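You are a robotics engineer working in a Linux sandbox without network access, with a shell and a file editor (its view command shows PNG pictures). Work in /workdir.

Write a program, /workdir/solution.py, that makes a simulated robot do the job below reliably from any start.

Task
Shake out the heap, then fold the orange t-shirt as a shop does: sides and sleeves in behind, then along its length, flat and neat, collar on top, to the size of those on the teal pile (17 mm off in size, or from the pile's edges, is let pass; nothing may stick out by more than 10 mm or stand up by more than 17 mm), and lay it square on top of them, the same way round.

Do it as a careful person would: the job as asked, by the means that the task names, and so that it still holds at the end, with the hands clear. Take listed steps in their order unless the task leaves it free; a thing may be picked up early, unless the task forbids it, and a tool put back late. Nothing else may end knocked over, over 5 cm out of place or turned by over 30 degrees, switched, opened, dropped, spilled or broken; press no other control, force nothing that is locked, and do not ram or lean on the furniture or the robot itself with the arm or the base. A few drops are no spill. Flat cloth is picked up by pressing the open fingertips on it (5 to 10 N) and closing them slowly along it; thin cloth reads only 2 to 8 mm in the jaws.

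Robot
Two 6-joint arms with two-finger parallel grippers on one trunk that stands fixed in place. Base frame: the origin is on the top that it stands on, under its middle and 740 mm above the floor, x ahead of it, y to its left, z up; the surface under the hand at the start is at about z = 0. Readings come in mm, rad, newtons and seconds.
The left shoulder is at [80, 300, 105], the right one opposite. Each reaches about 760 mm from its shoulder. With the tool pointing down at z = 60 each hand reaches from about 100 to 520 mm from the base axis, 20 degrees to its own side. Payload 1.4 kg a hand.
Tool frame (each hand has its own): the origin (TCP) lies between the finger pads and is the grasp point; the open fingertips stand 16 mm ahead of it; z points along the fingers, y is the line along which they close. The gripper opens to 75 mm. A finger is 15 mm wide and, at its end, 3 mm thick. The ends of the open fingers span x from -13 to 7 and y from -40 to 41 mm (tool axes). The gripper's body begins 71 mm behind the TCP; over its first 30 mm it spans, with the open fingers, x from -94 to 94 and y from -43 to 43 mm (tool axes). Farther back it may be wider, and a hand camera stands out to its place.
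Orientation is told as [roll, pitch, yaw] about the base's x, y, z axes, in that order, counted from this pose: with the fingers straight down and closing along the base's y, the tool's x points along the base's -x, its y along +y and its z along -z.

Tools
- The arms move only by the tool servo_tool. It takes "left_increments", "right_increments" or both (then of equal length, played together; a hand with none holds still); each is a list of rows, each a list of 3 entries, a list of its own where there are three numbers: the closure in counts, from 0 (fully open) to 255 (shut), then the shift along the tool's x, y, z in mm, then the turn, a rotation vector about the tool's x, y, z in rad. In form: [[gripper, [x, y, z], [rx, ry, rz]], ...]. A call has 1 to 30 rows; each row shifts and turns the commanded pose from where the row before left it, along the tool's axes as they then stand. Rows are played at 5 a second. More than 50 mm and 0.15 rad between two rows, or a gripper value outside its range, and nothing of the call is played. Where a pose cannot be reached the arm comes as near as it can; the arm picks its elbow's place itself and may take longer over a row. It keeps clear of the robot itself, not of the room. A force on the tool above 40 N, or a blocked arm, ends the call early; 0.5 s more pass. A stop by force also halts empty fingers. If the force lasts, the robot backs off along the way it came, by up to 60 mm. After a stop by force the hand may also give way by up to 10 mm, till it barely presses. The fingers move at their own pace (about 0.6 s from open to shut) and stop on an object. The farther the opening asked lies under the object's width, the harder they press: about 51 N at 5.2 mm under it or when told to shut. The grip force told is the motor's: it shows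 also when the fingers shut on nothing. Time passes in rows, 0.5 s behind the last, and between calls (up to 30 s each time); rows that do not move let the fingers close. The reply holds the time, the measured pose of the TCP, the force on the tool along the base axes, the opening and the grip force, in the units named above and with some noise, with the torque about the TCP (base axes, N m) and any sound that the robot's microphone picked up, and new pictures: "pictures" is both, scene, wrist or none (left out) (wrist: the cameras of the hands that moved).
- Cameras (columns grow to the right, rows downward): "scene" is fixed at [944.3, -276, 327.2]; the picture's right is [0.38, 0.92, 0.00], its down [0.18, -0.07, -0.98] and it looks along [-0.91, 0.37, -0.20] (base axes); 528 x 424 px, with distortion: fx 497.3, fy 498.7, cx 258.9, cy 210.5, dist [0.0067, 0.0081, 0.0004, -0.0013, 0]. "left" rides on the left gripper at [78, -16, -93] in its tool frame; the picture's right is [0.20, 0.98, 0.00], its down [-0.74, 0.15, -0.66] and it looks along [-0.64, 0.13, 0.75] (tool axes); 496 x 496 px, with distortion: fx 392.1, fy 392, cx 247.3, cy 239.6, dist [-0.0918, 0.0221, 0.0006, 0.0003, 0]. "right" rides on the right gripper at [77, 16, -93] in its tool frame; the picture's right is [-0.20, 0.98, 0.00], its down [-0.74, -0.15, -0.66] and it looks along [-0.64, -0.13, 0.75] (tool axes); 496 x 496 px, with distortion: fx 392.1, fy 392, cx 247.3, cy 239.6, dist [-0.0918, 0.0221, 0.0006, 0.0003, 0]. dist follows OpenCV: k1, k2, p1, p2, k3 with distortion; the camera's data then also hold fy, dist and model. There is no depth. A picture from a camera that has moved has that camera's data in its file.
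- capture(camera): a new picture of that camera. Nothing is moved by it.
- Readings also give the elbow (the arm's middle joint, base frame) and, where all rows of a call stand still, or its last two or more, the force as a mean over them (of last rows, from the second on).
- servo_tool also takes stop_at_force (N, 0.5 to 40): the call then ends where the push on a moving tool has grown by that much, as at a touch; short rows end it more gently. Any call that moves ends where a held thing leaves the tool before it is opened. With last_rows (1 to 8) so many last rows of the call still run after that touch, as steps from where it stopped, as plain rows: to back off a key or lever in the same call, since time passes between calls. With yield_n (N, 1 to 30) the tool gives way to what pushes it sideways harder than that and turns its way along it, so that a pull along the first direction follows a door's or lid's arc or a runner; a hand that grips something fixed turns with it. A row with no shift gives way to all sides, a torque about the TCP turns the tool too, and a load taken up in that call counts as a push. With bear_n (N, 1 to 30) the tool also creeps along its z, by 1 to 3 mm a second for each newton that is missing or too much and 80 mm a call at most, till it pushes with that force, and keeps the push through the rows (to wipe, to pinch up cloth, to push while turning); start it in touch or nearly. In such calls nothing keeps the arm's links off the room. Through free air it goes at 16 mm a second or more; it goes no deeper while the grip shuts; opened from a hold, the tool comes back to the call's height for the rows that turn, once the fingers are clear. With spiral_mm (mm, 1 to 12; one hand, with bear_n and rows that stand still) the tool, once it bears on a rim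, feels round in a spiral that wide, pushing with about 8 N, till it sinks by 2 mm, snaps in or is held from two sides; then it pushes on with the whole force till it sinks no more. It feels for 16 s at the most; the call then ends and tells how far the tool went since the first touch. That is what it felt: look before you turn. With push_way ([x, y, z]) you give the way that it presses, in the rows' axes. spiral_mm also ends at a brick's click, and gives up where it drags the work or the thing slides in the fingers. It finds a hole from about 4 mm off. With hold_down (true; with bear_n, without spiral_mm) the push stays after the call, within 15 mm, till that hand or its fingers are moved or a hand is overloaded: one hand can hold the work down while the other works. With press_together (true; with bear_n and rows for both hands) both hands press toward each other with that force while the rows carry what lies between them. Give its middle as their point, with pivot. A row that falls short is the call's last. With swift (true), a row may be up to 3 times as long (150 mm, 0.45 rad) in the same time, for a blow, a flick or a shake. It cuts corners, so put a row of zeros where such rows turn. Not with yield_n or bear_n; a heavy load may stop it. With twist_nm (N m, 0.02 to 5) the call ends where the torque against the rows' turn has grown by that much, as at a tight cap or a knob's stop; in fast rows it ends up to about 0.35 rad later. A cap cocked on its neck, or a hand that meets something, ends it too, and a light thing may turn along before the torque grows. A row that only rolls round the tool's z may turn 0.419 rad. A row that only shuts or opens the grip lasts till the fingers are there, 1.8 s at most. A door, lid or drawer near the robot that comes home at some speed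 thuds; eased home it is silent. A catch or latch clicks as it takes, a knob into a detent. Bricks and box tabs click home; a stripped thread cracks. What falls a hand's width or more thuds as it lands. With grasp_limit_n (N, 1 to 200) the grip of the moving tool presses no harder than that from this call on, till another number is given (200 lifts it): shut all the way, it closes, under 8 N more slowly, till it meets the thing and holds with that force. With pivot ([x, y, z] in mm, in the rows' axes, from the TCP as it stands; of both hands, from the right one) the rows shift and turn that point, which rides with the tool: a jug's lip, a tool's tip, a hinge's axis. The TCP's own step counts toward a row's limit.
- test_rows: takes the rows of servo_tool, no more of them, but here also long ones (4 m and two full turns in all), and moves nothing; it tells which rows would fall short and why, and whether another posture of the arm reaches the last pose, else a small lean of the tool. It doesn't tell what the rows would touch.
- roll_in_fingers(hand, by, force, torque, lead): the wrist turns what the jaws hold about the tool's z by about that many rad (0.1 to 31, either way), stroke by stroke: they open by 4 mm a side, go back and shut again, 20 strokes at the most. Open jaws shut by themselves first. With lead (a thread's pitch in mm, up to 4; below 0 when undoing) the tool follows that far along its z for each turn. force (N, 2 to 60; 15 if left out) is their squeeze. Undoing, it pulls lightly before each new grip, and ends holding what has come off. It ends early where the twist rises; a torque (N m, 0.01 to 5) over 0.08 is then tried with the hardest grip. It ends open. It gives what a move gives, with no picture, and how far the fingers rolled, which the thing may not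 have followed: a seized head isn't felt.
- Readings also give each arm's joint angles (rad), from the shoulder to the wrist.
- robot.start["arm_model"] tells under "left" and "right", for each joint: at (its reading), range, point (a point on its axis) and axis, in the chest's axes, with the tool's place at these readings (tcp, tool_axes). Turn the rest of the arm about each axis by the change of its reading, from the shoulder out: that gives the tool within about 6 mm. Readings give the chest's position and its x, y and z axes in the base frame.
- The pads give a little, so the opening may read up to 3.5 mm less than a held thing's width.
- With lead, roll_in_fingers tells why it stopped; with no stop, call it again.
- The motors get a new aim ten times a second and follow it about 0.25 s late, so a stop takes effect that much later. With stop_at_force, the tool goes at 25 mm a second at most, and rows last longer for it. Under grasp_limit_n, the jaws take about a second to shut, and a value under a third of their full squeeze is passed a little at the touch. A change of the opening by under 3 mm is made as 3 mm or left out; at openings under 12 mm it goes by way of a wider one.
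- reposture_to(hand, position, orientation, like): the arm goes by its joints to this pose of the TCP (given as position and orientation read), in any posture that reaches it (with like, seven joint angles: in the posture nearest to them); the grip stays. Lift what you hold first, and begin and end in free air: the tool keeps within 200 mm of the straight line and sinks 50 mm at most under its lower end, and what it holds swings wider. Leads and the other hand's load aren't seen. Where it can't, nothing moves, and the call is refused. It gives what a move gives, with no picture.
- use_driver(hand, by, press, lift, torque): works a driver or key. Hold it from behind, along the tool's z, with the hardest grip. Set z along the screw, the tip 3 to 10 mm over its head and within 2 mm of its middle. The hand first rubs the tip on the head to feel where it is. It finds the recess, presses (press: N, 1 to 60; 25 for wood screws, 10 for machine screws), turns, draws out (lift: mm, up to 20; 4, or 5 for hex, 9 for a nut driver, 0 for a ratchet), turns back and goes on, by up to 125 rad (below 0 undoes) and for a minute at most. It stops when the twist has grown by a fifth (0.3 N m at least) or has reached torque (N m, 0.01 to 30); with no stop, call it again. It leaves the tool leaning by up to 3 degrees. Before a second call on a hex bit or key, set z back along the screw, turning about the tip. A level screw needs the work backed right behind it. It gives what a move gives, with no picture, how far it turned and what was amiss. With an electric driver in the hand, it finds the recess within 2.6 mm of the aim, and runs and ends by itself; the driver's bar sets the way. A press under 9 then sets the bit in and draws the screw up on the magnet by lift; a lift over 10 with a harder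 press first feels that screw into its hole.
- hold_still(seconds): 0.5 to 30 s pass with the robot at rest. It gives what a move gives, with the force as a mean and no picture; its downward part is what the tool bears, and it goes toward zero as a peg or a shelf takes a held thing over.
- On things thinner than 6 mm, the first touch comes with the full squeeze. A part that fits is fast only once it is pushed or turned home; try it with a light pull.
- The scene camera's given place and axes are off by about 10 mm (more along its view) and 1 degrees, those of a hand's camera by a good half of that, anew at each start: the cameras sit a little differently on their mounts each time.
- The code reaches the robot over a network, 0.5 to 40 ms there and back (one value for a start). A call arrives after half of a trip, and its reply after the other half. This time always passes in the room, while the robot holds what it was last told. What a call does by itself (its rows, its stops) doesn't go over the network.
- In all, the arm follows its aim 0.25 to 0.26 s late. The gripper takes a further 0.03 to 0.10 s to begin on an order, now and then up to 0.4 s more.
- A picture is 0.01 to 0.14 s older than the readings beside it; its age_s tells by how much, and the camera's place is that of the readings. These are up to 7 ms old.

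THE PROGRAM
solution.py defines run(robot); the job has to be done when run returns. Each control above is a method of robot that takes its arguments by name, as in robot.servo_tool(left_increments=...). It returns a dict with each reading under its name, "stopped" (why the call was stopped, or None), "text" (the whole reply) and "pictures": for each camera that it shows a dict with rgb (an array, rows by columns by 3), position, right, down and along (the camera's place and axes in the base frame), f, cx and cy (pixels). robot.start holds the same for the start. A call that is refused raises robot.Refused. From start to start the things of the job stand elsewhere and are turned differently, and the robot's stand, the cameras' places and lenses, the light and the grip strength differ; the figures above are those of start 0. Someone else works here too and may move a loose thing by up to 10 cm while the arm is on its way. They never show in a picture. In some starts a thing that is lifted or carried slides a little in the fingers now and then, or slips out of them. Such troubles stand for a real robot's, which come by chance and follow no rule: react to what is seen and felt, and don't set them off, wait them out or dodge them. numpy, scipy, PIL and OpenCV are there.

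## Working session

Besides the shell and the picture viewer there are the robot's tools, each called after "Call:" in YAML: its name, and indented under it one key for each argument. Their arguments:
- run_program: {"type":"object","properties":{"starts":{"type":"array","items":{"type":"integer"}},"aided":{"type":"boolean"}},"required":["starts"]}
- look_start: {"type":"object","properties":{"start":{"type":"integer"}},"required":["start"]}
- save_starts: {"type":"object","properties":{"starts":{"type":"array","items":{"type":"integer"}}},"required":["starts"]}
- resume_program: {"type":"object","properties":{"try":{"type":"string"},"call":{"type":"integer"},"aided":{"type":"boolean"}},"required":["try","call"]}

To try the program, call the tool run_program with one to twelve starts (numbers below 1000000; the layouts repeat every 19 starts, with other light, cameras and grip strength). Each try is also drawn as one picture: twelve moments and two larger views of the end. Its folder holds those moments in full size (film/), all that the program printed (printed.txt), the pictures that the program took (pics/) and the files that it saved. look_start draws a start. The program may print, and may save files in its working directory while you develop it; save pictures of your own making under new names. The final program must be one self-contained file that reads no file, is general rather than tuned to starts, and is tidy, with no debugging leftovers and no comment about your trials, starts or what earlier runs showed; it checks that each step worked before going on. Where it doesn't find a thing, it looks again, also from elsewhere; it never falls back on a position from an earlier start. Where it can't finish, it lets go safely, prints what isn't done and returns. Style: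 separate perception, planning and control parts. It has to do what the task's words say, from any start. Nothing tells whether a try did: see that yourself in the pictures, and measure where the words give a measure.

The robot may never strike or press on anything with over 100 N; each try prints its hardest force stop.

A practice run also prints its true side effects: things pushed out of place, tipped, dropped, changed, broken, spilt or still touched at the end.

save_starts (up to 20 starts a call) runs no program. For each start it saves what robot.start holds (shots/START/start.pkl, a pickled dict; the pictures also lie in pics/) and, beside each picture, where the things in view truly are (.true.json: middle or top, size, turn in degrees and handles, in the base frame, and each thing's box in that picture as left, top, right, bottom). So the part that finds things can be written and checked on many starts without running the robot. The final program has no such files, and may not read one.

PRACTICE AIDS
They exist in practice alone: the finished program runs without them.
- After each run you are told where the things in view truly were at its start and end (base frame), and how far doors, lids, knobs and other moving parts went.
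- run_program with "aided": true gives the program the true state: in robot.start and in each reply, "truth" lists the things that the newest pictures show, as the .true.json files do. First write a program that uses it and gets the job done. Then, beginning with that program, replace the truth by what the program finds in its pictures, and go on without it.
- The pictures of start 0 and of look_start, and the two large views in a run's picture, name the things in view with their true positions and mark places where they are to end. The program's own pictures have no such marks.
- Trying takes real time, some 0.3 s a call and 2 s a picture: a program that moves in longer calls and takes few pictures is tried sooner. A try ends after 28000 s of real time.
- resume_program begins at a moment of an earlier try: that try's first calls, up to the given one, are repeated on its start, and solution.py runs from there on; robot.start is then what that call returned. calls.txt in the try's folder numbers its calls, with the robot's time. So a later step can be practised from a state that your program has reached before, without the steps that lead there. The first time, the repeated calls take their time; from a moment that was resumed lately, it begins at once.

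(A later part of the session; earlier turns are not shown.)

```bash
cd /workdir; cat src/b3_moves.py; cat src/x_dev.py; cat dev/e40.py dev/mk.sh
```

```text
# ---------------------------------------------------------------- planning: the hands' courses

SIDES = {"left": 1, "right": -1}


@dataclass
class Jaws:
    """A hand at a side edge of a piece of cloth (side: 1 toward +v, -1 toward -v).

    The tips are at u, z, and v out from the middle. The fingers lean from straight down toward
    the middle, and roll about their own axis. They turn toward +u by toe within the plane of
    the pads, and by skew about the vertical. Care tells how closely these angles have to be met,
    and hold how closely the edge that lies in the fingers has to keep its way.
    """
    frame: Frame
    side: int
    u: float
    v: float
    z: float
    lean: float
    roll: float = 0.0
    toe: float = 0.0
    skew: float = 0.0
    opening: float = 0.0
    care: float = 1.0
    hold: float = 0.0

    def goal(self):
        along, across = Frame(self.frame.origin, self.frame.angle + self.side * self.skew).axes
        ahead, inward = lifted(along, 0), lifted(-self.side * across, 0)
        pointing = np.sin(self.lean) * inward - np.cos(self.lean) * UP
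        pointing = np.cos(self.toe) * pointing + np.sin(self.toe) * ahead
        closing = np.cos(self.lean) * inward + np.sin(self.lean) * UP
        closing = -self.side * (np.cos(self.roll) * closing - np.sin(self.roll) * ahead)
        closing = unit(closing - pointing * (closing @ pointing))
        edge = lifted(self.frame.axes[0], 0)
        edge_in_tool = np.array([cross(closing, pointing), closing, pointing]) @ edge
        return Goal(lifted(self.frame.world([self.u, self.side * self.v]), self.z),
                    [(TOOL_Z, pointing, 30 * self.care), (TOOL_Y, closing, 60 * self.care),
                     (edge_in_tool, edge, self.hold)], self.opening)

    def moved(self, out=0.0, up=0.0):
        """Drawn back along the fingers till it is so much farther out, and raised."""
        return replace(self, u=self.u - out * np.tan(self.skew), v=self.v + out, z=self.z + up)

    def opened(self, opening):
        """At another opening, with the lower fingertip in the same place."""
        half = (opening - self.opening) / 2
        return replace(self.moved(-half * np.cos(self.lean) * np.cos(self.skew), half * np.sin(self.lean)),
                       opening=opening)

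    def toward(self, other, steps):
        """Even steps from here to another pose."""
        def numbers(jaws, angle):
            return np.r_[jaws.frame.origin, angle, jaws.u, jaws.v, jaws.z,
                         jaws.lean, jaws.roll, jaws.toe, jaws.skew, jaws.opening, jaws.care, jaws.hold]

        angle = self.frame.angle
        ends = numbers(self, angle), numbers(other, angle + wrap(other.frame.angle - angle))
        return [Jaws(Frame(row[:2], row[2]), self.side, *row[3:]) for row in np.linspace(*ends, steps + 1)[1:]]


def goals_of(poses):
    return {hand: [jaws.goal() for jaws in course] for hand, course in poses.items()}


def upright(tip, across, opening):
    """Fingers straight down, closing along a level line."""
    return Goal(tip, [(TOOL_Y, lifted(across, 0), 150), (TOOL_Z, -UP, 20)], opening)


class SideFold:
    """One side and its sleeve folded in: the hand pinches the cuff and lays it across the back."""
    CUFF = np.array([119.0, 246.8])         # the place on the cuff's edge that is taken
    OUTWARD = unit([0.54, 0.84])
    SLEEVE = np.array([125.0, 225.0])
    SPAN, MARGIN, EASY = 29.0, 4.0, 6.0
    ORDER = (-1, 1)

    def __init__(self, side, excess=0.0):
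        """Where the other side came out too wide by some excess, this one makes up for half of that."""
        self.side, mirror = side, np.array([1, side])
        self.line, self.land = (84.5, 14.0) if side == self.ORDER[0] else (79.5 - np.clip(excess / 2, -5, 5), 22.0)
        self.outward, self.sleeve = self.OUTWARD * mirror, self.SLEEVE * mirror
        self.inner = self.CUFF * mirror - (self.SPAN + self.MARGIN) * self.outward
        self.edge = np.array([self.outward[1], -self.outward[0]])
        self.onward = self.outward * [-1, 1]

    def grip(self, sleeve, share_open):
        """The inner finger stays in its place while the outer one closes on it."""
        middle = sleeve.world(self.inner + self.outward * self.SPAN * share_open / 2)
        return upright(lifted(middle, 2.0), self.outward @ sleeve.axes, self.SPAN * share_open)

    def course(self, shirt, sleeve, tool, start, held, steps):
        """Goals over the shirt for a tool that stands at the start and holds this point of the pattern."""
        end = shirt.world([held[0] - 15, self.side * (2 * self.line + 10) - held[1]])
        first = bearing(self.edge @ sleeve.axes)
        swing = wrap(bearing((self.edge * [1, -1]) @ shirt.axes) - first)
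        edge_in_tool, goals = tool.T @ lifted(heading(first), 0), []
        for time in np.linspace(0, 1, steps + 1)[1:]:
            share, rise = (1 - np.cos(np.pi * time)) / 2, np.sin(np.pi * time)
            tip = lifted(start + share * (end - start) + 20 * rise * shirt.axes[0], 4 + (self.land - 4) * time + 50 * rise)
            pointing = unit(lifted(np.tan(0.7 * time) * self.onward @ shirt.axes, -1))
            goals.append(Goal(tip, [(edge_in_tool, lifted(heading(first + swing * share), 0), 40),
                                    (TOOL_Z, pointing, 20)]))
        return goals

    def outline(self, shirt):
        """The whole move in a few goals."""
        across = lifted(self.outward @ shirt.axes, 0)
        tool = np.c_[cross(across, -UP), across, -UP]
        return [self.grip(shirt, 0.5)] + self.course(shirt, shirt, tool, shirt.world(self.inner), self.inner, 5)

    def plan(self, postures, shirt, limit):
        """The least cost, and the hand that does it at that."""
        return min((postures.search({hand: self.outline(shirt)}, limit)[0], hand) for hand in HANDS)


class CollarFold:
    """The strip folded in half: both hands pinch its shoulders and take them over to the hem."""
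    GRIP_U, LEAN, OPENING, MARGIN, BITE = 48.0, 0.5, 36.0, 7.0, 9.0
    HEIGHT, BEYOND, POWER, EASY = 105.0, 55.0, 2.2, 24.0

    def __init__(self, strip):
        self.length = strip.length
        self.open = {hand: Jaws(strip.collar, side, self.GRIP_U, strip.width / 2 + self.MARGIN, 1.0, self.LEAN, np.pi)
                     .opened(self.OPENING) for hand, side in SIDES.items()}
        self.held = {hand: replace(jaws, v=strip.width / 2 - self.BITE, z=24.0, lean=0.6, opening=0.0)
                     for hand, jaws in self.open.items()}

    def arch(self, steps):
        """Over to the hem, rolling with the cloth."""
        courses = {hand: [] for hand in HANDS}
        for (hand, held), angle in itertools.product(self.held.items(), np.linspace(0, np.pi, steps + 1)[1:]):
            foot = held.z if angle < np.pi / 2 else 26.0
            way = heading(angle) / np.linalg.norm(heading(angle), self.POWER)
            courses[hand].append(replace(
                held, u=held.u + (self.length + self.BEYOND - 2 * held.u) * (1 - way[0]) / 2,
                z=foot + (self.HEIGHT - foot) * way[1], lean=np.interp(angle, [0, 1.57, 3.14], [held.lean, 1.2, 1.15]),
                roll=np.interp(angle, [0, 1.57, 2.3, 3.14], [np.pi, 1.57, 1.1, 0.1])))
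        return courses

    def outline(self):
        arch = self.arch(8)
        return goals_of({hand: [self.open[hand], self.held[hand]] + arch[hand] + [arch[hand][-1].moved(40, 6)]
                         for hand in HANDS})


class Carry:
    """The packet taken by the middle of its sides and carried slack, so that it hangs as a stiff trough."""
    LEAN, OPENING, GAP, BITE, GIVE, DEEPER, PUSH = 1.25, 54.0, 12.0, 22.0, 3.0, 16.0, 1.5
    GRIP_U, SLACK, HEIGHT, HOLD, EASY = 3.0, 20.0, 140.0, 150.0, 25.0
    LEAD = np.array([6.5, -6.0])            # the packet settles short of where the hands lay it
    SHORT, PAST = -24.0, 8.0                # it is set down early and drawn on, which pulls out a collar that curls under
    SHALLOWER = 0.045                       # an arm gets so much less far under it for each mm of its greater reach
    SWERVE = 0.003                          # rad by which it turns for each mm that one hand draws it
    TOES = np.arange(-0.6, 0.85, 0.2)

    def __init__(self, arms, packet, pile, toes, inset=0.0):
        half = min(packet.width, pile.width - 9) / 2 - inset        # its upper half may overhang the lower one
        self.arms, self.gap = arms, self.GAP + packet.width / 2 - half
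        self.edge = {hand: Jaws(packet.frame, SIDES[hand], self.GRIP_U - (self.BITE - self.GIVE) * np.tan(toe), half, 1.0,
                                self.LEAN, skew=toe) for hand, toe in toes.items()}
        self.held = {hand: edge.moved(-self.BITE, 22.0) for hand, edge in self.edge.items()}
        left, right = (np.linalg.norm(packet.frame.world([0, side * half]) - arms[hand].foot)
                       for hand, side in SIDES.items())
        place = pile.frame.at(self.LEAD + [0, self.SHALLOWER * (left - right)])
        self.square = {hand: Jaws(place, SIDES[hand], self.GRIP_U, half - self.BITE, PILE_TOP + 18, 1.2,
                                  toe=toe, care=0.5, hold=self.HOLD) for hand, toe in toes.items()}
        self.laid = self.within_reach(self.square)

    @classmethod
    def best_toes(cls, postures, packet, pile):
        """How each hand best stands at its side of the pile: as nearly square as its arm allows."""
        def outline(toes):
            return cls(postures.arms, packet, pile, toes).outline()

        def alone(hand, toe):
            return min((option[0] for option in postures.beginnings(hand, outline({hand: toe})[hand])), default=np.inf)

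        left, right = ({toe: alone(hand, toe) for toe in cls.TOES} for hand in HANDS)
        least = {pair: 10 * np.abs(pair).sum() + max(left[pair[0]], right[pair[1]])
                 for pair in itertools.product(cls.TOES, repeat=2)}
        lowest, best = np.inf, None
        for pair in sorted(least, key=least.get)[:40]:
            if least[pair] < lowest:
                total = 10 * np.abs(pair).sum() + postures.search(outline(dict(zip(HANDS, pair))))[0]
                if total < lowest:
                    lowest, best = total, dict(zip(HANDS, pair))
        return best

    def taken(self, poses):
        """Aim for the pile by where and how the hands have really come to hold the packet's sides."""
        for hand, (tip, tool) in poses.items():
            frame = self.edge[hand].frame
            across, _, along = lifted(frame.axes[0], 0) @ tool
            toe = np.arctan2(along, abs(across))
            self.square[hand] = replace(self.square[hand], u=frame.local(tip)[0] - self.GIVE * np.tan(toe), toe=toe)
        self.laid = self.within_reach(self.square)

    def within_reach(self, poses):
        """These poses, shifted together as far as it takes for both arms to reach them."""
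        frame = next(iter(poses.values())).frame
        shift = sum(self.arms[hand].overreach(jaws.goal().tip) for hand, jaws in poses.items())
        frame = Frame(frame.origin - shift, frame.angle + self.SWERVE * frame.axes[1] @ shift)
        return {hand: replace(jaws, frame=frame) for hand, jaws in poses.items()}

    def short_hand(self):
        """The hand that can't reach its side of the pile, if there is one."""
        return next((hand for hand, jaws in self.square.items()
                     if np.linalg.norm(self.arms[hand].overreach(jaws.goal().tip)) > 4), None)

    def scooping(self, depth, up=0.0, share_open=1.0):
        """The hands with their lower fingers so far in under the packet's sides."""
        return {hand: replace(edge.moved(-depth, up).opened(self.OPENING * share_open), care=4 if share_open == 1 else 1)
                for hand, edge in self.edge.items()}

    def lying(self, ahead):
        """The hands with the packet flat on the pile, so far beyond its place, and the fingers just clear of the pile."""
        return self.within_reach({hand: replace(jaws, u=jaws.u + ahead, z=jaws.z + 3) for hand, jaws in self.laid.items()})

    def slack(self, poses, z):
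        return self.within_reach({hand: replace(jaws, v=jaws.v - self.SLACK, z=z, lean=0.8, toe=self.laid[hand].toe,
                                                skew=0.0, care=0.4, hold=self.HOLD) for hand, jaws in poses.items()})

    def outline(self):
        up, over = self.slack(self.held, self.HEIGHT), self.slack(self.lying(self.SHORT), self.HEIGHT)
        return goals_of({hand: [self.scooping(-self.gap)[hand], self.scooping(self.BITE + self.DEEPER)[hand], up[hand]]
                         + up[hand].toward(over[hand], 4) + [laid, replace(laid.moved(40, 10), hold=0.0)]
                         for hand, laid in self.laid.items()})


@dataclass
class Slide:
    """Cloth pressed and taken along over the table from one frame to another.

    Presses: for each hand, its point and the bearing of its fingers' line, in the cloth's frame.
    """
    start: Frame
    end: Frame
    presses: dict
    z: float
    opening: float = FULL_OPEN

    @property
    def radius(self):
        return max(130.0, *(np.linalg.norm(point) for point, _ in self.presses.values()))

    def courses(self, steps):
        return {hand: [upright(lifted(frame.world(point), self.z), heading(frame.angle + line), self.opening)
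                       for frame in self.start.toward(self.end, steps)] for hand, (point, line) in self.presses.items()}

    def outline(self):
        return self.courses(2 + int(abs(self.end.angle - self.start.angle) / 0.7))


@dataclass
class Nudge:
    """An edge that overhangs the pile pushed in, with the open fingers standing side by side along it.

    The frame lies where that edge belongs, with its u pointing away from the pile.
    """
    frame: Frame
    overhang: float
    OPENING, HALF_FINGER, TAPER, GAP, GIVE, Z = 60.0, 3.0, 0.25, 18.0, 8.0, PILE_TOP + 3

    @classmethod
    def needed(cls, pile, points, let_pass):
        """Nudges for the sides and the folded end of a shirt that covers these points."""
        nudges = []
        for angle, depth, span in ((np.pi / 2, pile.width, pile.length), (-np.pi / 2, pile.width, pile.length),
                                   (0.0, pile.length, pile.width)):
            stations = np.linspace(-0.4, 0.4, 17) * span
            back, front = side_edges(points, pile.frame.at([0, 0], angle - np.pi / 2), stations).T
            edge = np.clip(np.median(front - back), depth - 6, depth + 8) / 2 if angle else depth / 2
            if front.max() - depth / 2 > let_pass and front.max() - edge > 3:
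                along = np.average(stations, weights=np.maximum(front - edge, 0) ** 2)
                along = np.clip(along, -span / 2 + 55, span / 2 - 55)
                nudges.append(cls(pile.frame.at([0, 0], angle).at([edge, -along]), front.max() - edge))
        return nudges

    def goal(self, out):
        """The fingers' sides so far outside the edge's place; they lean so that those sides stand upright."""
        away, along = self.frame.axes
        return Goal(lifted(self.frame.world([out + self.HALF_FINGER, 0]), self.Z),
                    [(TOOL_Y, lifted(along, 0), 150), (TOOL_Z, unit(lifted(-self.TAPER * away, -1)), 30)], self.OPENING)

    def outline(self):
        return [self.goal(self.overhang + self.GAP), self.goal(-self.GIVE)]


def in_pairs(spots):
    """Each spot on a piece, after its mirror image on the other side."""
    return np.reshape([[u, side * v] for u, v in spots for side in (-1, 1)], (-1, 2))


def pile_as_balls(pile):
    spots = itertools.product(np.linspace(-95, 95, 5), np.linspace(-75, 75, 4))
    return np.array([[*pile.frame.world(spot), PILE_TOP - 25, 30.0] for spot in spots])


# ================================================================ DEV OVERLAY
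import pickle, time, os, sys, re, traceback
np.set_printoptions(precision=1, suppress=True, linewidth=200)
T0 = time.time()
LOG = open('log.txt', 'w')
START = int(re.findall(r'start(\d+)', os.getcwd())[-1]) if 'start' in os.getcwd() else -1
NCALL, PICS, JOB = [0], set(), [None]
def say(*a):
    print(*a, file=LOG, flush=True)
def things(reply, name='orange'):
    t = reply.get('truth') or []
    t = t['things'] if isinstance(t, dict) else t
    return [x for x in t if name in x['name']]
def fmt(f):
    if isinstance(f, Piece): return fmt(f.frame) + ' %.0fx%.0f' % (f.length, f.width)
    return '(%.0f,%.0f,%.2f)' % (*f.origin, f.angle) if isinstance(f, Frame) else str(f)
def callers(n=5):
    f, out = sys._getframe(2), []
    while f and len(out) < n:
        if f.f_code.co_name not in ('wrapped', '<listcomp>', '<lambda>', 'play', 'fly', '<genexpr>'): out.append(f.f_code.co_name)
        f = f.f_back
    return out
_play = Driver.play
def play(self, paths, pictures='none', *a, **k):
    who = callers()
    if pictures == 'none' and who[0] not in ('travel','look_from') and PICS & set(who[:4]): pictures = 'both'
    ok = _play(self, paths, pictures, *a, **k)
    r = self.reply
    for h in paths:
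        p, R = self.pose(h); c, _ = self.aimed(h)
        say(f"  [{NCALL[0]}] {'<'.join(who[:3]):28s} t={r['clock']:.1f} real={time.time()-T0:.0f} {h[0]} aim{c} off{p-c} z{np.round(R[:,2]*100).astype(int)} F{np.array(r[h+'_wrist_force'])} e={self.joints(h)[2]:.2f} w={r[h+'_gripper_width']}", '' if ok else 'FAIL %s %s' % (r['stopped'], [x for x in r['text'].split('\n') if 'reach' in x]))
    teal = [np.array(x['centre'][:2]) for x in things(r, 'teal') if x['centre'][2] > 20]
    if teal:
        if 'teal' in LAST and np.linalg.norm(teal[0] - LAST['teal']) > 1.5: say('R   TEAL MOVED', NCALL[0], '<'.join(who[:3]), teal[0] - LAST['teal'])
        LAST['teal'] = teal[0]
    if not ok: say('R FAIL', NCALL[0], '<'.join(who[:3]), r['stopped'], [x for x in r['text'].split('\n') if 'reach' in x])
    return ok
Driver.play = play
class Counted:
    def __init__(s, r): s.r = r; s.start = r.start; s.Refused = r.Refused
    def __getattr__(s, n):
        def f(*a, **k):
            NCALL[0] += 1
            return getattr(s.r, n)(*a, **k)
        return f
def tell(frame, tag):
    for x in things(JOB[0].driver.reply):
        say('R  ', tag, 'own', np.c_[frame.local(np.array(x['own_corners'])), np.array(x['own_corners'])[:, 2]].round().astype(int).tolist(), 'corners', frame.local(np.array(x['corners'])).round().astype(int).tolist(), 'neck', frame.local(x['neck']).round(), 'top', x['top_z'], 'open', x['lies_open'])
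def draw(views, frame, name, z=8, ur=(-60, 500), vr=(-300, 300), us=(0, 217, 434)):
    t = TopView(views, frame, ur, vr, z, 1.0); im = t.rgb.copy()
    for v in (-94.5, 94.5): im[::6, int(v - vr[0])] = (0, 0, 255)
    for u in us: im[int(u - ur[0]), ::6] = (0, 0, 255)
    cv2.imwrite(name + '.png', im[..., ::-1])
def draw_piece(views, frame, name, z): draw(views, frame, name, z, (-180, 180), (-170, 170), (-114.5, 114.5))
def after(owner, name, fn):
    old = owner[name] if isinstance(owner, dict) else getattr(owner, name)
    def wrapped(*a, **k):
        r = old(*a, **k); fn(r, *a, **k); return r
    owner.__setitem__(name, wrapped) if isinstance(owner, dict) else setattr(owner, name, wrapped)
G = globals(); LAST = {}
def W(): return [JOB[0].driver.width(h) for h in HANDS]
def keep(name, views):
    pickle.dump([(v.rgb, v.labels, v.lens, v.distortion, v.camera()) for v in views], open(name + '.pkl', 'wb'))
def _shirt(r, job):
    say('R shirt', NCALL[0], fmt(job.shirt), job.folded, [tuple(e) for e in side_edges(cloth_points(r, job.shirt, 6), job.shirt, (20, 60, 120, 200, 280, 350, 420)).astype(int).tolist()] if job.folded else '')
    draw(r, job.shirt, 'v%03d_shirt' % NCALL[0], 5); tell(job.shirt, 'shirt')
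def _packet(r, job):
    say('R packet', NCALL[0], fmt(job.packet)); draw_piece(LAST['pts'], job.packet.frame, 'v%03d_packet' % NCALL[0], 15); tell(job.packet.frame, 'packet')
def _pile(r, views, frame):
    say('R pile', NCALL[0], fmt(r), [(r.frame.local(x['centre']).round().tolist(), round(float(np.degrees(wrap(np.radians(x['yaw'] - 90) - r.frame.angle))), 1)) for x in things(JOB[0].driver.reply, 'teal')] if r else '')
    if r: draw_piece(views, r.frame, 'v_pile', 36); keep('pile', views)
def extent(p, name):
    rows = [p[np.abs(p[:, 0] - u) < 4, 1] for u in (-85, -60, -30, 0, 40, 85)]; cols = [p[np.abs(p[:, 1] - v) < 4, 0] for v in (-70, 0, 70)]
    c, s, a = cv2.minAreaRect(np.float32(p)); a = (a + 45) % 90 - 45
    say('R', name, 'box u', p[:, 0].min(), p[:, 0].max(), 'v', p[:, 1].min(), p[:, 1].max(), 'rect', np.round(c), np.round(sorted(s)), round(a, 1), 'sides', [(int(r.min()), int(r.max())) for r in rows if len(r)], 'ends', [(int(r.min()), int(r.max())) for r in cols if len(r)])
def _foot(r, views, frame, label, *a):
    if label == ORANGE and len(r):
        extent(r, 'FINAL'); draw_piece(views, frame, 'v%03d_final' % NCALL[0], 60); tell(frame, 'final'); keep('final', views)
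_footprint0 = footprint
after(Job, 'find_shirt', _shirt); after(Job, 'find_packet', _packet); after(G, 'fit_pile', _pile); after(G, 'footprint', _foot)
def _height(r, views, frame, zs):
    col = np.zeros((260, 230), np.uint8)
    for u, v, z in r: col[int(u + 130):int(u + 132), int(v + 115):int(v + 117)] = np.clip((z - zs[0] - 3) / 45 * 255, 1, 255)
    im = cv2.applyColorMap(col, cv2.COLORMAP_TURBO); im[col == 0] = 0
    cv2.imwrite('h%03d.png' % NCALL[0], np.vstack([TopView(views, frame, (-130, 130), (-115, 115), zs[0] + 22, 1.0).rgb[..., ::-1], im])); keep('h%03d' % NCALL[0], views)
    say('R   height', NCALL[0], len(r), len(r) and np.percentile(r[:, 2], [5, 50, 95, 99.5, 100]), peaks(r, 0, 24)[:3].round().astype(int).tolist(), 'true', [x['top_z'] for x in things(JOB[0].driver.reply)])
after(G, 'height_map', _height)
after(G, 'cloth_points', lambda r, views, *a: LAST.update(pts=views))
after(Job, 'find_strip', lambda r, job: say('R strip', fmt(r)))
after(G, 'match_outline', lambda r, *a: say('   match', fmt(r[0]), round(r[1], 2), round(r[2], 2)))
after(G, 'find_part', lambda r, v, shirt, *a, **k: say('R   sleeve', shirt.local(r[0].world(a[0])) - a[0], round(r[0].angle - shirt.angle, 2), round(r[1], 2)))
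after(G, 'calibrate', lambda r, *a: say('R calibrated', fmt(r[0]), round(r[1], 2)))
after(G, 'plan_slide', lambda r, p, piece, end, z: say('R slide', NCALL[0], fmt(piece.frame), '->', fmt(end), r and {h: (p.round().tolist(), round(l, 1)) for h, (p, l) in r.presses.items()}))
after(Hands, 'pinch', lambda r, *a: say('R   pinch', NCALL[0], W())); after(Hands, 'nip', lambda r, *a: say('R   nip', NCALL[0], r, W()))
after(Hands, 'scoop', lambda r, h, c: say('R   scoop', NCALL[0], r, W(), JOB[0].toes))
after(Hands, 'prepare', lambda r, h, o, *a: say('R   plan', callers()[1:3], round(h.postures.search(o)[0]), h.flipped))
after(Hands, 'nudge', lambda r, h, n: say('R   nudge', NCALL[0], JOB[0].pile.frame.local(n.frame.origin).round(), round(n.overhang), [round(h.postures.search({k: n.outline()})[0]) if np.isfinite(h.postures.search({k: n.outline()})[0]) else None for k in HANDS]))
after(Driver, 'anchor', lambda r, d, h: say('R anchor', NCALL[0], h, d.adrift, d.pose(h)[0] - d.aimed(h)[0], d.reply['text'][-200:].replace('\n', '|')))
_survey = Job.survey
def survey(job):
    f = f'/workdir/cache/{START}.pkl'
    if not os.path.exists(f):
        _survey(job); pickle.dump((job.driver.robot.start, {h: job.driver.arms[h].errors for h in HANDS}, (job.shirt.origin, job.shirt.angle), job.eyes.fingers), open(f, 'wb')); return
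    _, e, sh, job.eyes.fingers = pickle.load(open(f, 'rb'))
    for h in HANDS: job.driver.arms[h].errors = e[h]
    job.shirt = Frame(*sh); job.room = Room(job.driver.arms, job.shirt); job.eyes.park(*HANDS)
    exec(open('/workdir/dev/layouts.py').read().split('if __name__')[0], LAST); p = LAST['L'][START % 19][1]
    job.find_pile(Frame(np.array(p['centre'][:2]), np.radians(p['yaw'] - 90)))
Job.survey = survey
def state(job): return dict(start=job.driver.robot.start, errors={h: job.driver.arms[h].errors for h in HANDS}, fingers=job.eyes.fingers, shirt=(job.shirt.origin, job.shirt.angle), folded=list(job.folded), table=job.room.table, toes=job.toes, **{k: v and (v.frame.origin, v.frame.angle, v.length, v.width) for k, v in (('pile', job.pile), ('packet', job.packet))})
HOOKS, RESUME, STOP = {}, None, 99
def run(robot):
    r, first = Counted(robot), 0
    if robot.start['clock'] > 0:
        s = pickle.load(open(f'/workdir/runs/{RESUME[0]}/state{RESUME[1]}.pkl', 'rb')); first = RESUME[1]; r.start = s['start']
    job = JOB[0] = Job(r); d = job.driver
    if first:
        d.reply = robot.start; job.eyes.fingers = s['fingers']; job.shirt = Frame(*s['shirt']); job.folded = s['folded']; job.toes = s['toes']
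        for h in HANDS: d.arms[h].errors = s['errors'][h]; d.take_up(h); d.opening[h] = d.width(h)
        job.pile, job.packet = (v and Piece(Frame(v[0], v[1]), v[2], v[3]) for v in (s['pile'], s['packet']))
        if job.pile.length < 222: job.pile = Piece(job.pile.frame.at([1.5, 0]), job.pile.length + 14, job.pile.width + 11)
        job.room = Room(d.arms, job.shirt); job.room.table = s['table']; job.room.set_pile(job.pile); d.postures.obstacles = pile_as_balls(job.pile)
    HOOKS.get('init', lambda j: 0)(job)
    for k, (name, step) in list(enumerate(job.steps()))[first:STOP]:
        if k: pickle.dump(state(job), open(f'state{k}.pkl', 'wb'))
        say('R == step', k, name, 'at call', NCALL[0], 't', round(d.reply['clock']), 'real', round(time.time() - T0))
        try:
            step(); HOOKS.get(k, lambda j: 0)(job)
        except Exception as e:
            say('R TROUBLE', repr(e), '' if isinstance(e, Trouble) else traceback.format_exc()); print('TROUBLE', repr(e)); job.hands.put_down(); return
def laid_look(job):
    views = job.eyes.look_round(job.pile.frame.origin)
    uv = _footprint0(views, job.pile.frame, ORANGE, np.arange(PILE_TOP + 6, PILE_TOP + 30, 4))
    if len(uv): extent(uv, 'LAID'); draw_piece(views, job.pile.frame, 'v%03d_laid' % NCALL[0], 60); tell(job.pile.frame, 'laid'); keep('laid', views)
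after(Job, 'press_side', lambda r, job, fold: say('R   side', r, round(fold.line, 1), round(job.excess, 1)))
_agrees = View.agrees_with
def agrees(a, b):
    r = _agrees(a, b)
    if not r: say('R   UNSTEADY', NCALL[0], cleaned((a.labels >= ORANGE) != (b.labels >= ORANGE), 3).sum(), (a.labels >= ORANGE).sum())
    return r
View.agrees_with = agrees
#!/bin/bash
cd /workdir; F="src/a_head.py src/b_percept.py src/b2_plan.py src/b3_moves.py src/b4_room.py src/c_control.py src/e_skills.py src/f_job.py"
if [ $# -gt 0 ]; then cat $F src/x_dev.py "$@" > solution.py; else cat $F > solution.py; fi; python3 -m py_compile solution.py; date
```

View /workdir/runs/064_start121/film.png

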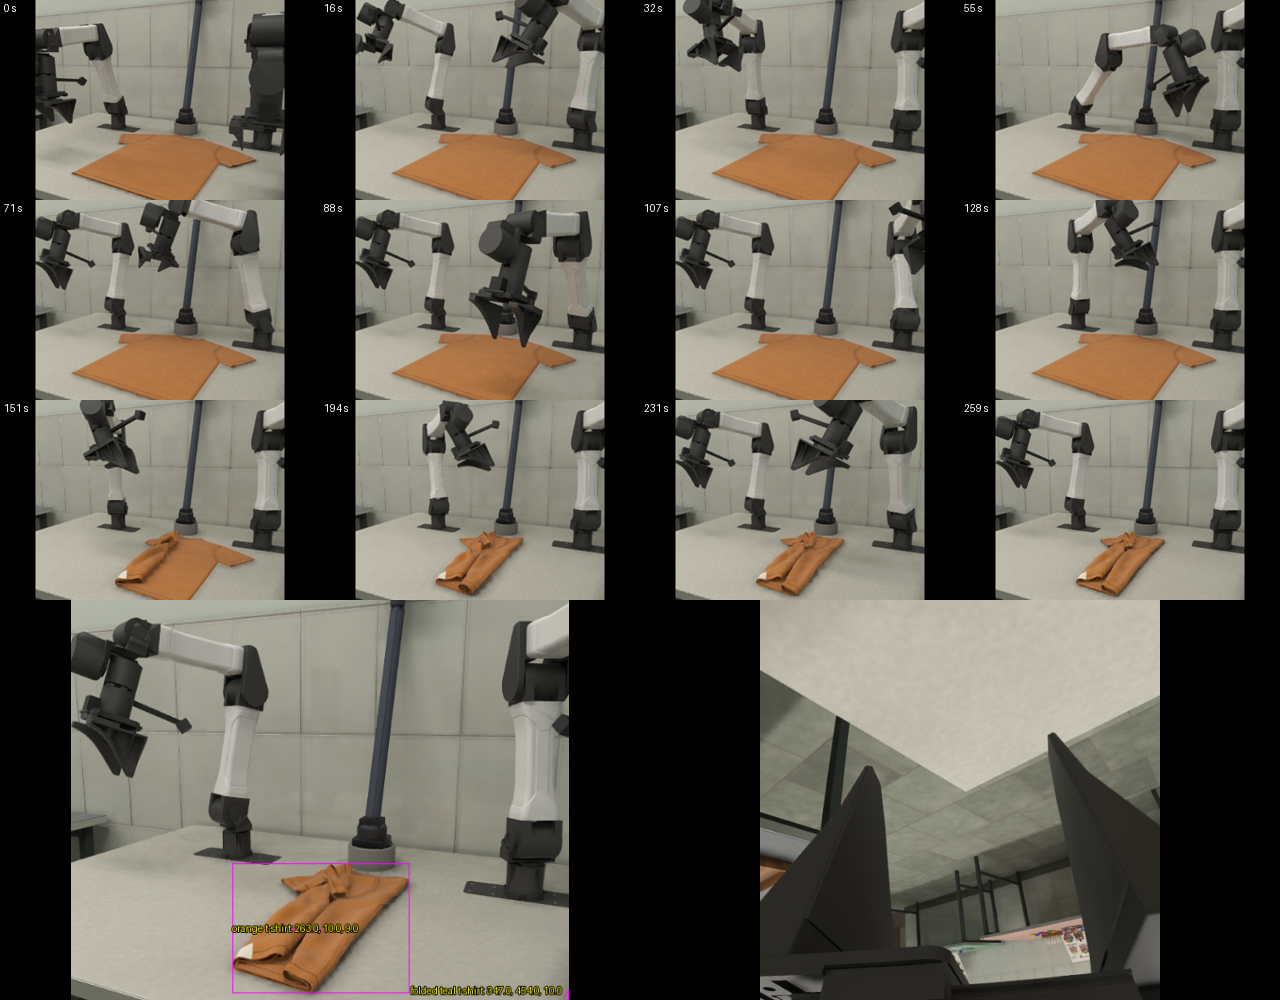

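```bash
cd /workdir; cat > solution.py <<'E'
def run(robot):
    r = robot.start
    print({k: v for k, v in r.items() if k.startswith('right') or k in ('stopped', 'clock')})
    print(r['text'][-600:])
    robot.capture(camera="scene"); robot.capture(camera="right"); robot.capture(camera="left")
E
for s in 119 120 122 123 124 125 126 127 128 129 130; do ls runs/064_start$s/pics/*.png | tail -8 | tr '\n' ' '; echo; done | head -3; cat dev/sheet.py; cat dev/t10.py | head -40
```

```text
runs/064_start119/pics/298_left.png runs/064_start119/pics/299_left.png runs/064_start119/pics/301_left.png runs/064_start119/pics/302_left.png runs/064_start119/pics/304_left.png runs/064_start119/pics/305_left.png runs/064_start119/pics/307_left.png runs/064_start119/pics/308_left.png 
runs/064_start120/pics/376_left.png runs/064_start120/pics/377_left.png runs/064_start120/pics/379_left.png runs/064_start120/pics/380_left.png runs/064_start120/pics/382_left.png runs/064_start120/pics/383_left.png runs/064_start120/pics/385_left.png runs/064_start120/pics/386_left.png 
runs/064_start122/pics/306_left.png runs/064_start122/pics/307_left.png runs/064_start122/pics/309_left.png runs/064_start122/pics/310_left.png runs/064_start122/pics/312_left.png runs/064_start122/pics/313_left.png runs/064_start122/pics/315_left.png runs/064_start122/pics/316_left.png 
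import sys,glob,os
from PIL import Image,ImageDraw
def sheet(files,out='/workdir/tmp.png',cols=4,w=400):
    ims=[Image.open(f).convert('RGB') for f in files]
    ims=[i.resize((w,int(i.height*w/i.width)),Image.LANCZOS) for i in ims]
    h=max(i.height for i in ims);rows=(len(ims)+cols-1)//cols
    W=Image.new('RGB',(w*min(cols,len(ims)),h*rows))
    for k,(i,f) in enumerate(zip(ims,files)):
        ImageDraw.Draw(i).text((3,3),os.path.basename(f)[:-4],fill=(255,255,0))
        W.paste(i,((k%cols)*w,(k//cols)*h))
    W.save(out)
if __name__=='__main__':
    sheet(sys.argv[3:],cols=int(sys.argv[1]),w=int(sys.argv[2]))
import json
exec(open('/workdir/dev/t2.py').read().split("if __name__")[0])
from scipy.optimize import least_squares
def view_of(job, f, fingers):
    hand = 'left' if 'left' in f else 'right'
    pic = json.load(open(f[:-4] + '.json')); pic['rgb'] = cv2.imread(f)[..., ::-1].copy()
    arm = job.driver.arms[hand]; place, axes = View(pic).given; mp, ma = job.eyes.mount[hand]
    def mis(q):
        tcp, tool = arm.chain(q)[:2]
        return np.r_[tcp + tool @ (mp + TIP) - place, 300 * turn_between(tool @ ma, axes)]
    best = min((least_squares(mis, np.r_[bearing(place[:2] - arm.foot) * arm.axes[0, 2] - 0.35 * np.sign(w[2]), -0.2, 1.5, w]) for w in Eyes.WRISTS + Eyes.ASLANT), key=lambda r: r.cost + 1e-3 * np.abs(r.x[3:] - [1.44, 1.5, 0]).sum())
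    v = View(pic, arm, best.x); v.labels[fingers[hand]] = HIDDEN; v.q = best.x; v.cost = best.cost
    return v
if __name__ == '__main__':
    d = sys.argv[1]; job = load(d, 4); s = pickle.load(open(f'/workdir/runs/{d}/state4.pkl', 'rb'))
    fr = Frame(np.array(eval(sys.argv[2])[:2], float), eval(sys.argv[2])[2]); ims = []
    for h in HANDS: print(h, s['errors'][h])
    for n in sys.argv[3:]:
        v = view_of(job, glob.glob(f'/workdir/runs/{d}/pics/{n}_*.png')[0], s['fingers']); print(n, v.q, v.cost, v.camera()[0])
        im = TopView([v], fr, (-180, 180), (-170, 170), 12, 1.0).rgb.copy(); im[::20, ::4] = im[::4, 10::20] = (0, 0, 255); im[180, :] = im[:, 170] = (255, 255, 255); ims.append(im)
    cv2.imwrite('/workdir/tmp.png', np.hstack(ims)[..., ::-1])
```

Call:
resume_program:
  try: "064_start121"
  call: 107

```text
start 121: the program ran to its end; ended at 142 s after 3 calls; force stops 0; side effects: tee is still touched; picture: runs/065_start121/film.png
truly, at the start (base frame, mm): orange t-shirt middle [275.0, 18.0, 2.0], its own corners (two of the hem, then the upper outer ends) [[521.0, 161.0, 2.0], [489.0, -170.0, 2.0], [136.0, -223.0, 3.0], [185.0, 280.0, 3.0]], the middle of its top edge [73.0, 37.0, 2.0], 100% lying open; folded teal t-shirt middle [357.0, 452.0, 31.0], turned 79.0 degrees; folded teal t-shirt middle [347.0, 454.0, 10.0], turned 76.0 degrees
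truly, at the end (base frame, mm): orange t-shirt middle [274.0, 48.0, 5.0], its own corners (two of the hem, then the upper outer ends) [[518.0, 158.0, 2.0], [481.0, -73.0, 13.0], [147.0, 60.0, 15.0], [182.0, 275.0, 2.0]], the middle of its top edge [73.0, 31.0, 2.0], 76% lying open; folded teal t-shirt middle [357.0, 452.0, 31.0], turned 79.0 degrees; folded teal t-shirt middle [347.0, 454.0, 10.0], turned 76.0 degrees
{'stopped': None, 'clock': 141.6, 'right_position': [174.7, 57.4, 33.8], 'right_orientation': [-0.421, 0.34, -0.771], 'right_wrist_force': [-0.4, 0.2, 0.6], 'right_torque': [0.0, -0.01, 0.01], 'right_gripper_width': 2.4, 'right_grasp_force': 24.1, 'right_joint angles': [0.983, 0.731, 0.0, 1.361, 1.429, 1.187, 1.606], 'right_elbow': [168.9, -137.0, 301.0], "right joints allow a turn about the tool's z of": [0.349, -1.222]}
_width: 75.2
left_grasp_force: 0.0
left_joint angles: [-0.461, -0.14, 0.0, 1.585, 1.415, 1.562, -0.005]
left_elbow: [45.0, 292.8, 366.2]
right_position: [174.7, 57.4, 33.8]
right_orientation: [-0.421, 0.34, -0.771]
right_wrist_force: [-0.4, 0.2, 0.6]
right_torque: [0.0, -0.01, 0.01]
right_gripper_width: 2.4
right_grasp_force: 24.1
right_joint angles: [0.983, 0.731, 0.0, 1.361, 1.429, 1.187, 1.606]
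right_elbow: [168.9, -137.0, 301.0]
right joints allow a turn about the tool's z of: [0.349, -1.222]
chest position: [-0.0, 0.2, 105.1]
chest axes: [[1.0, 0.0, 0.0], [0.0, 1.0, 0.0], [0.0, 0.0, 1.0]]
```

```bash
cd /workdir; ls runs/065_start121/pics; python3 dev/sheet.py 3 520 runs/065_start121/pics/*.png
```

```text
132_scene.json
132_scene.png
133_right.json
133_right.png
134_left.json
134_left.png
```

View /workdir/tmp.png

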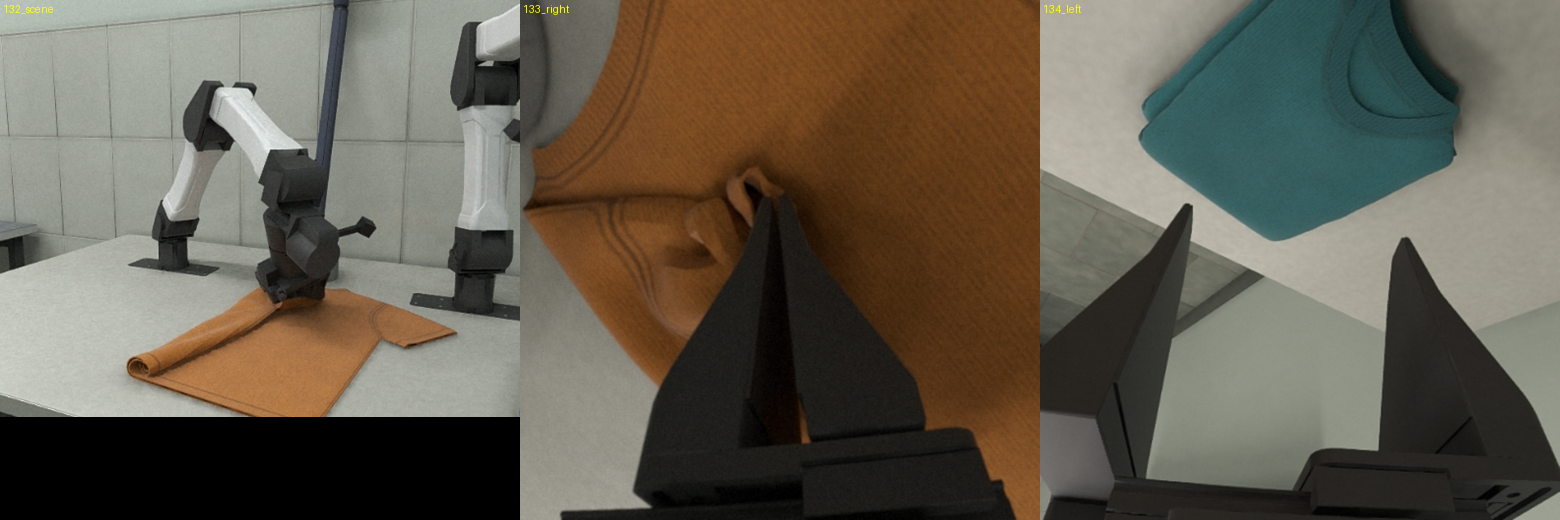

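Call:
resume_program:
  try: "064_start121"
  call: 109

```text
start 121: the program ran to its end; ended at 145 s after 3 calls; force stops 0; side effects: tee is still touched; picture: runs/066_start121/film.png
truly, at the start (base frame, mm): orange t-shirt middle [275.0, 18.0, 2.0], its own corners (two of the hem, then the upper outer ends) [[521.0, 161.0, 2.0], [489.0, -170.0, 2.0], [136.0, -223.0, 3.0], [185.0, 280.0, 3.0]], the middle of its top edge [73.0, 37.0, 2.0], 100% lying open; folded teal t-shirt middle [357.0, 452.0, 31.0], turned 79.0 degrees; folded teal t-shirt middle [347.0, 454.0, 10.0], turned 76.0 degrees
truly, at the end (base frame, mm): orange t-shirt middle [275.0, 49.0, 8.0], its own corners (two of the hem, then the upper outer ends) [[518.0, 158.0, 2.0], [481.0, -75.0, 10.0], [154.0, 81.0, 75.0], [182.0, 275.0, 2.0]], the middle of its top edge [73.0, 31.0, 2.0], 76% lying open; folded teal t-shirt middle [357.0, 452.0, 31.0], turned 79.0 degrees; folded teal t-shirt middle [347.0, 454.0, 10.0], turned 76.0 degrees
{'stopped': None, 'clock': 144.5, 'right_position': [194.2, 83.0, 87.6], 'right_orientation': [-0.41, 0.62, -0.949], 'right_wrist_force': [-1.2, 0.6, -0.3], 'right_torque': [0.0, -0.05, -0.03], 'right_gripper_width': 34.4, 'right_grasp_force': 0.1, 'right_joint angles': [0.888, 0.696, 0.0, 1.319, 1.445, 0.904, 1.593], 'right_elbow': [178.9, -153.0, 308.0], "right joints allow a turn about the tool's z of": [0.349, -0.873]}
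width: 75.2
left_grasp_force: 0.0
left_joint angles: [-0.461, -0.14, 0.0, 1.585, 1.415, 1.562, -0.005]
left_elbow: [45.0, 292.8, 366.2]
right_position: [194.2, 83.0, 87.6]
right_orientation: [-0.41, 0.62, -0.949]
right_wrist_force: [-1.2, 0.6, -0.3]
right_torque: [0.0, -0.05, -0.03]
right_gripper_width: 34.4
right_grasp_force: 0.1
right_joint angles: [0.888, 0.696, 0.0, 1.319, 1.445, 0.904, 1.593]
right_elbow: [178.9, -153.0, 308.0]
right joints allow a turn about the tool's z of: [0.349, -0.873]
chest position: [-0.0, 0.2, 105.1]
chest axes: [[1.0, 0.0, 0.0], [0.0, 1.0, 0.0], [0.0, 0.0, 1.0]]
```

```bash
cd /workdir; ls runs/066_start121/pics; python3 dev/sheet.py 2 760 runs/066_start121/pics/*scene.png runs/066_start121/pics/*right.png; cp sol_v3_tidy.py solution.py
```

```text
135_scene.json
135_scene.png
136_right.json
136_right.png
137_left.json
137_left.png
```

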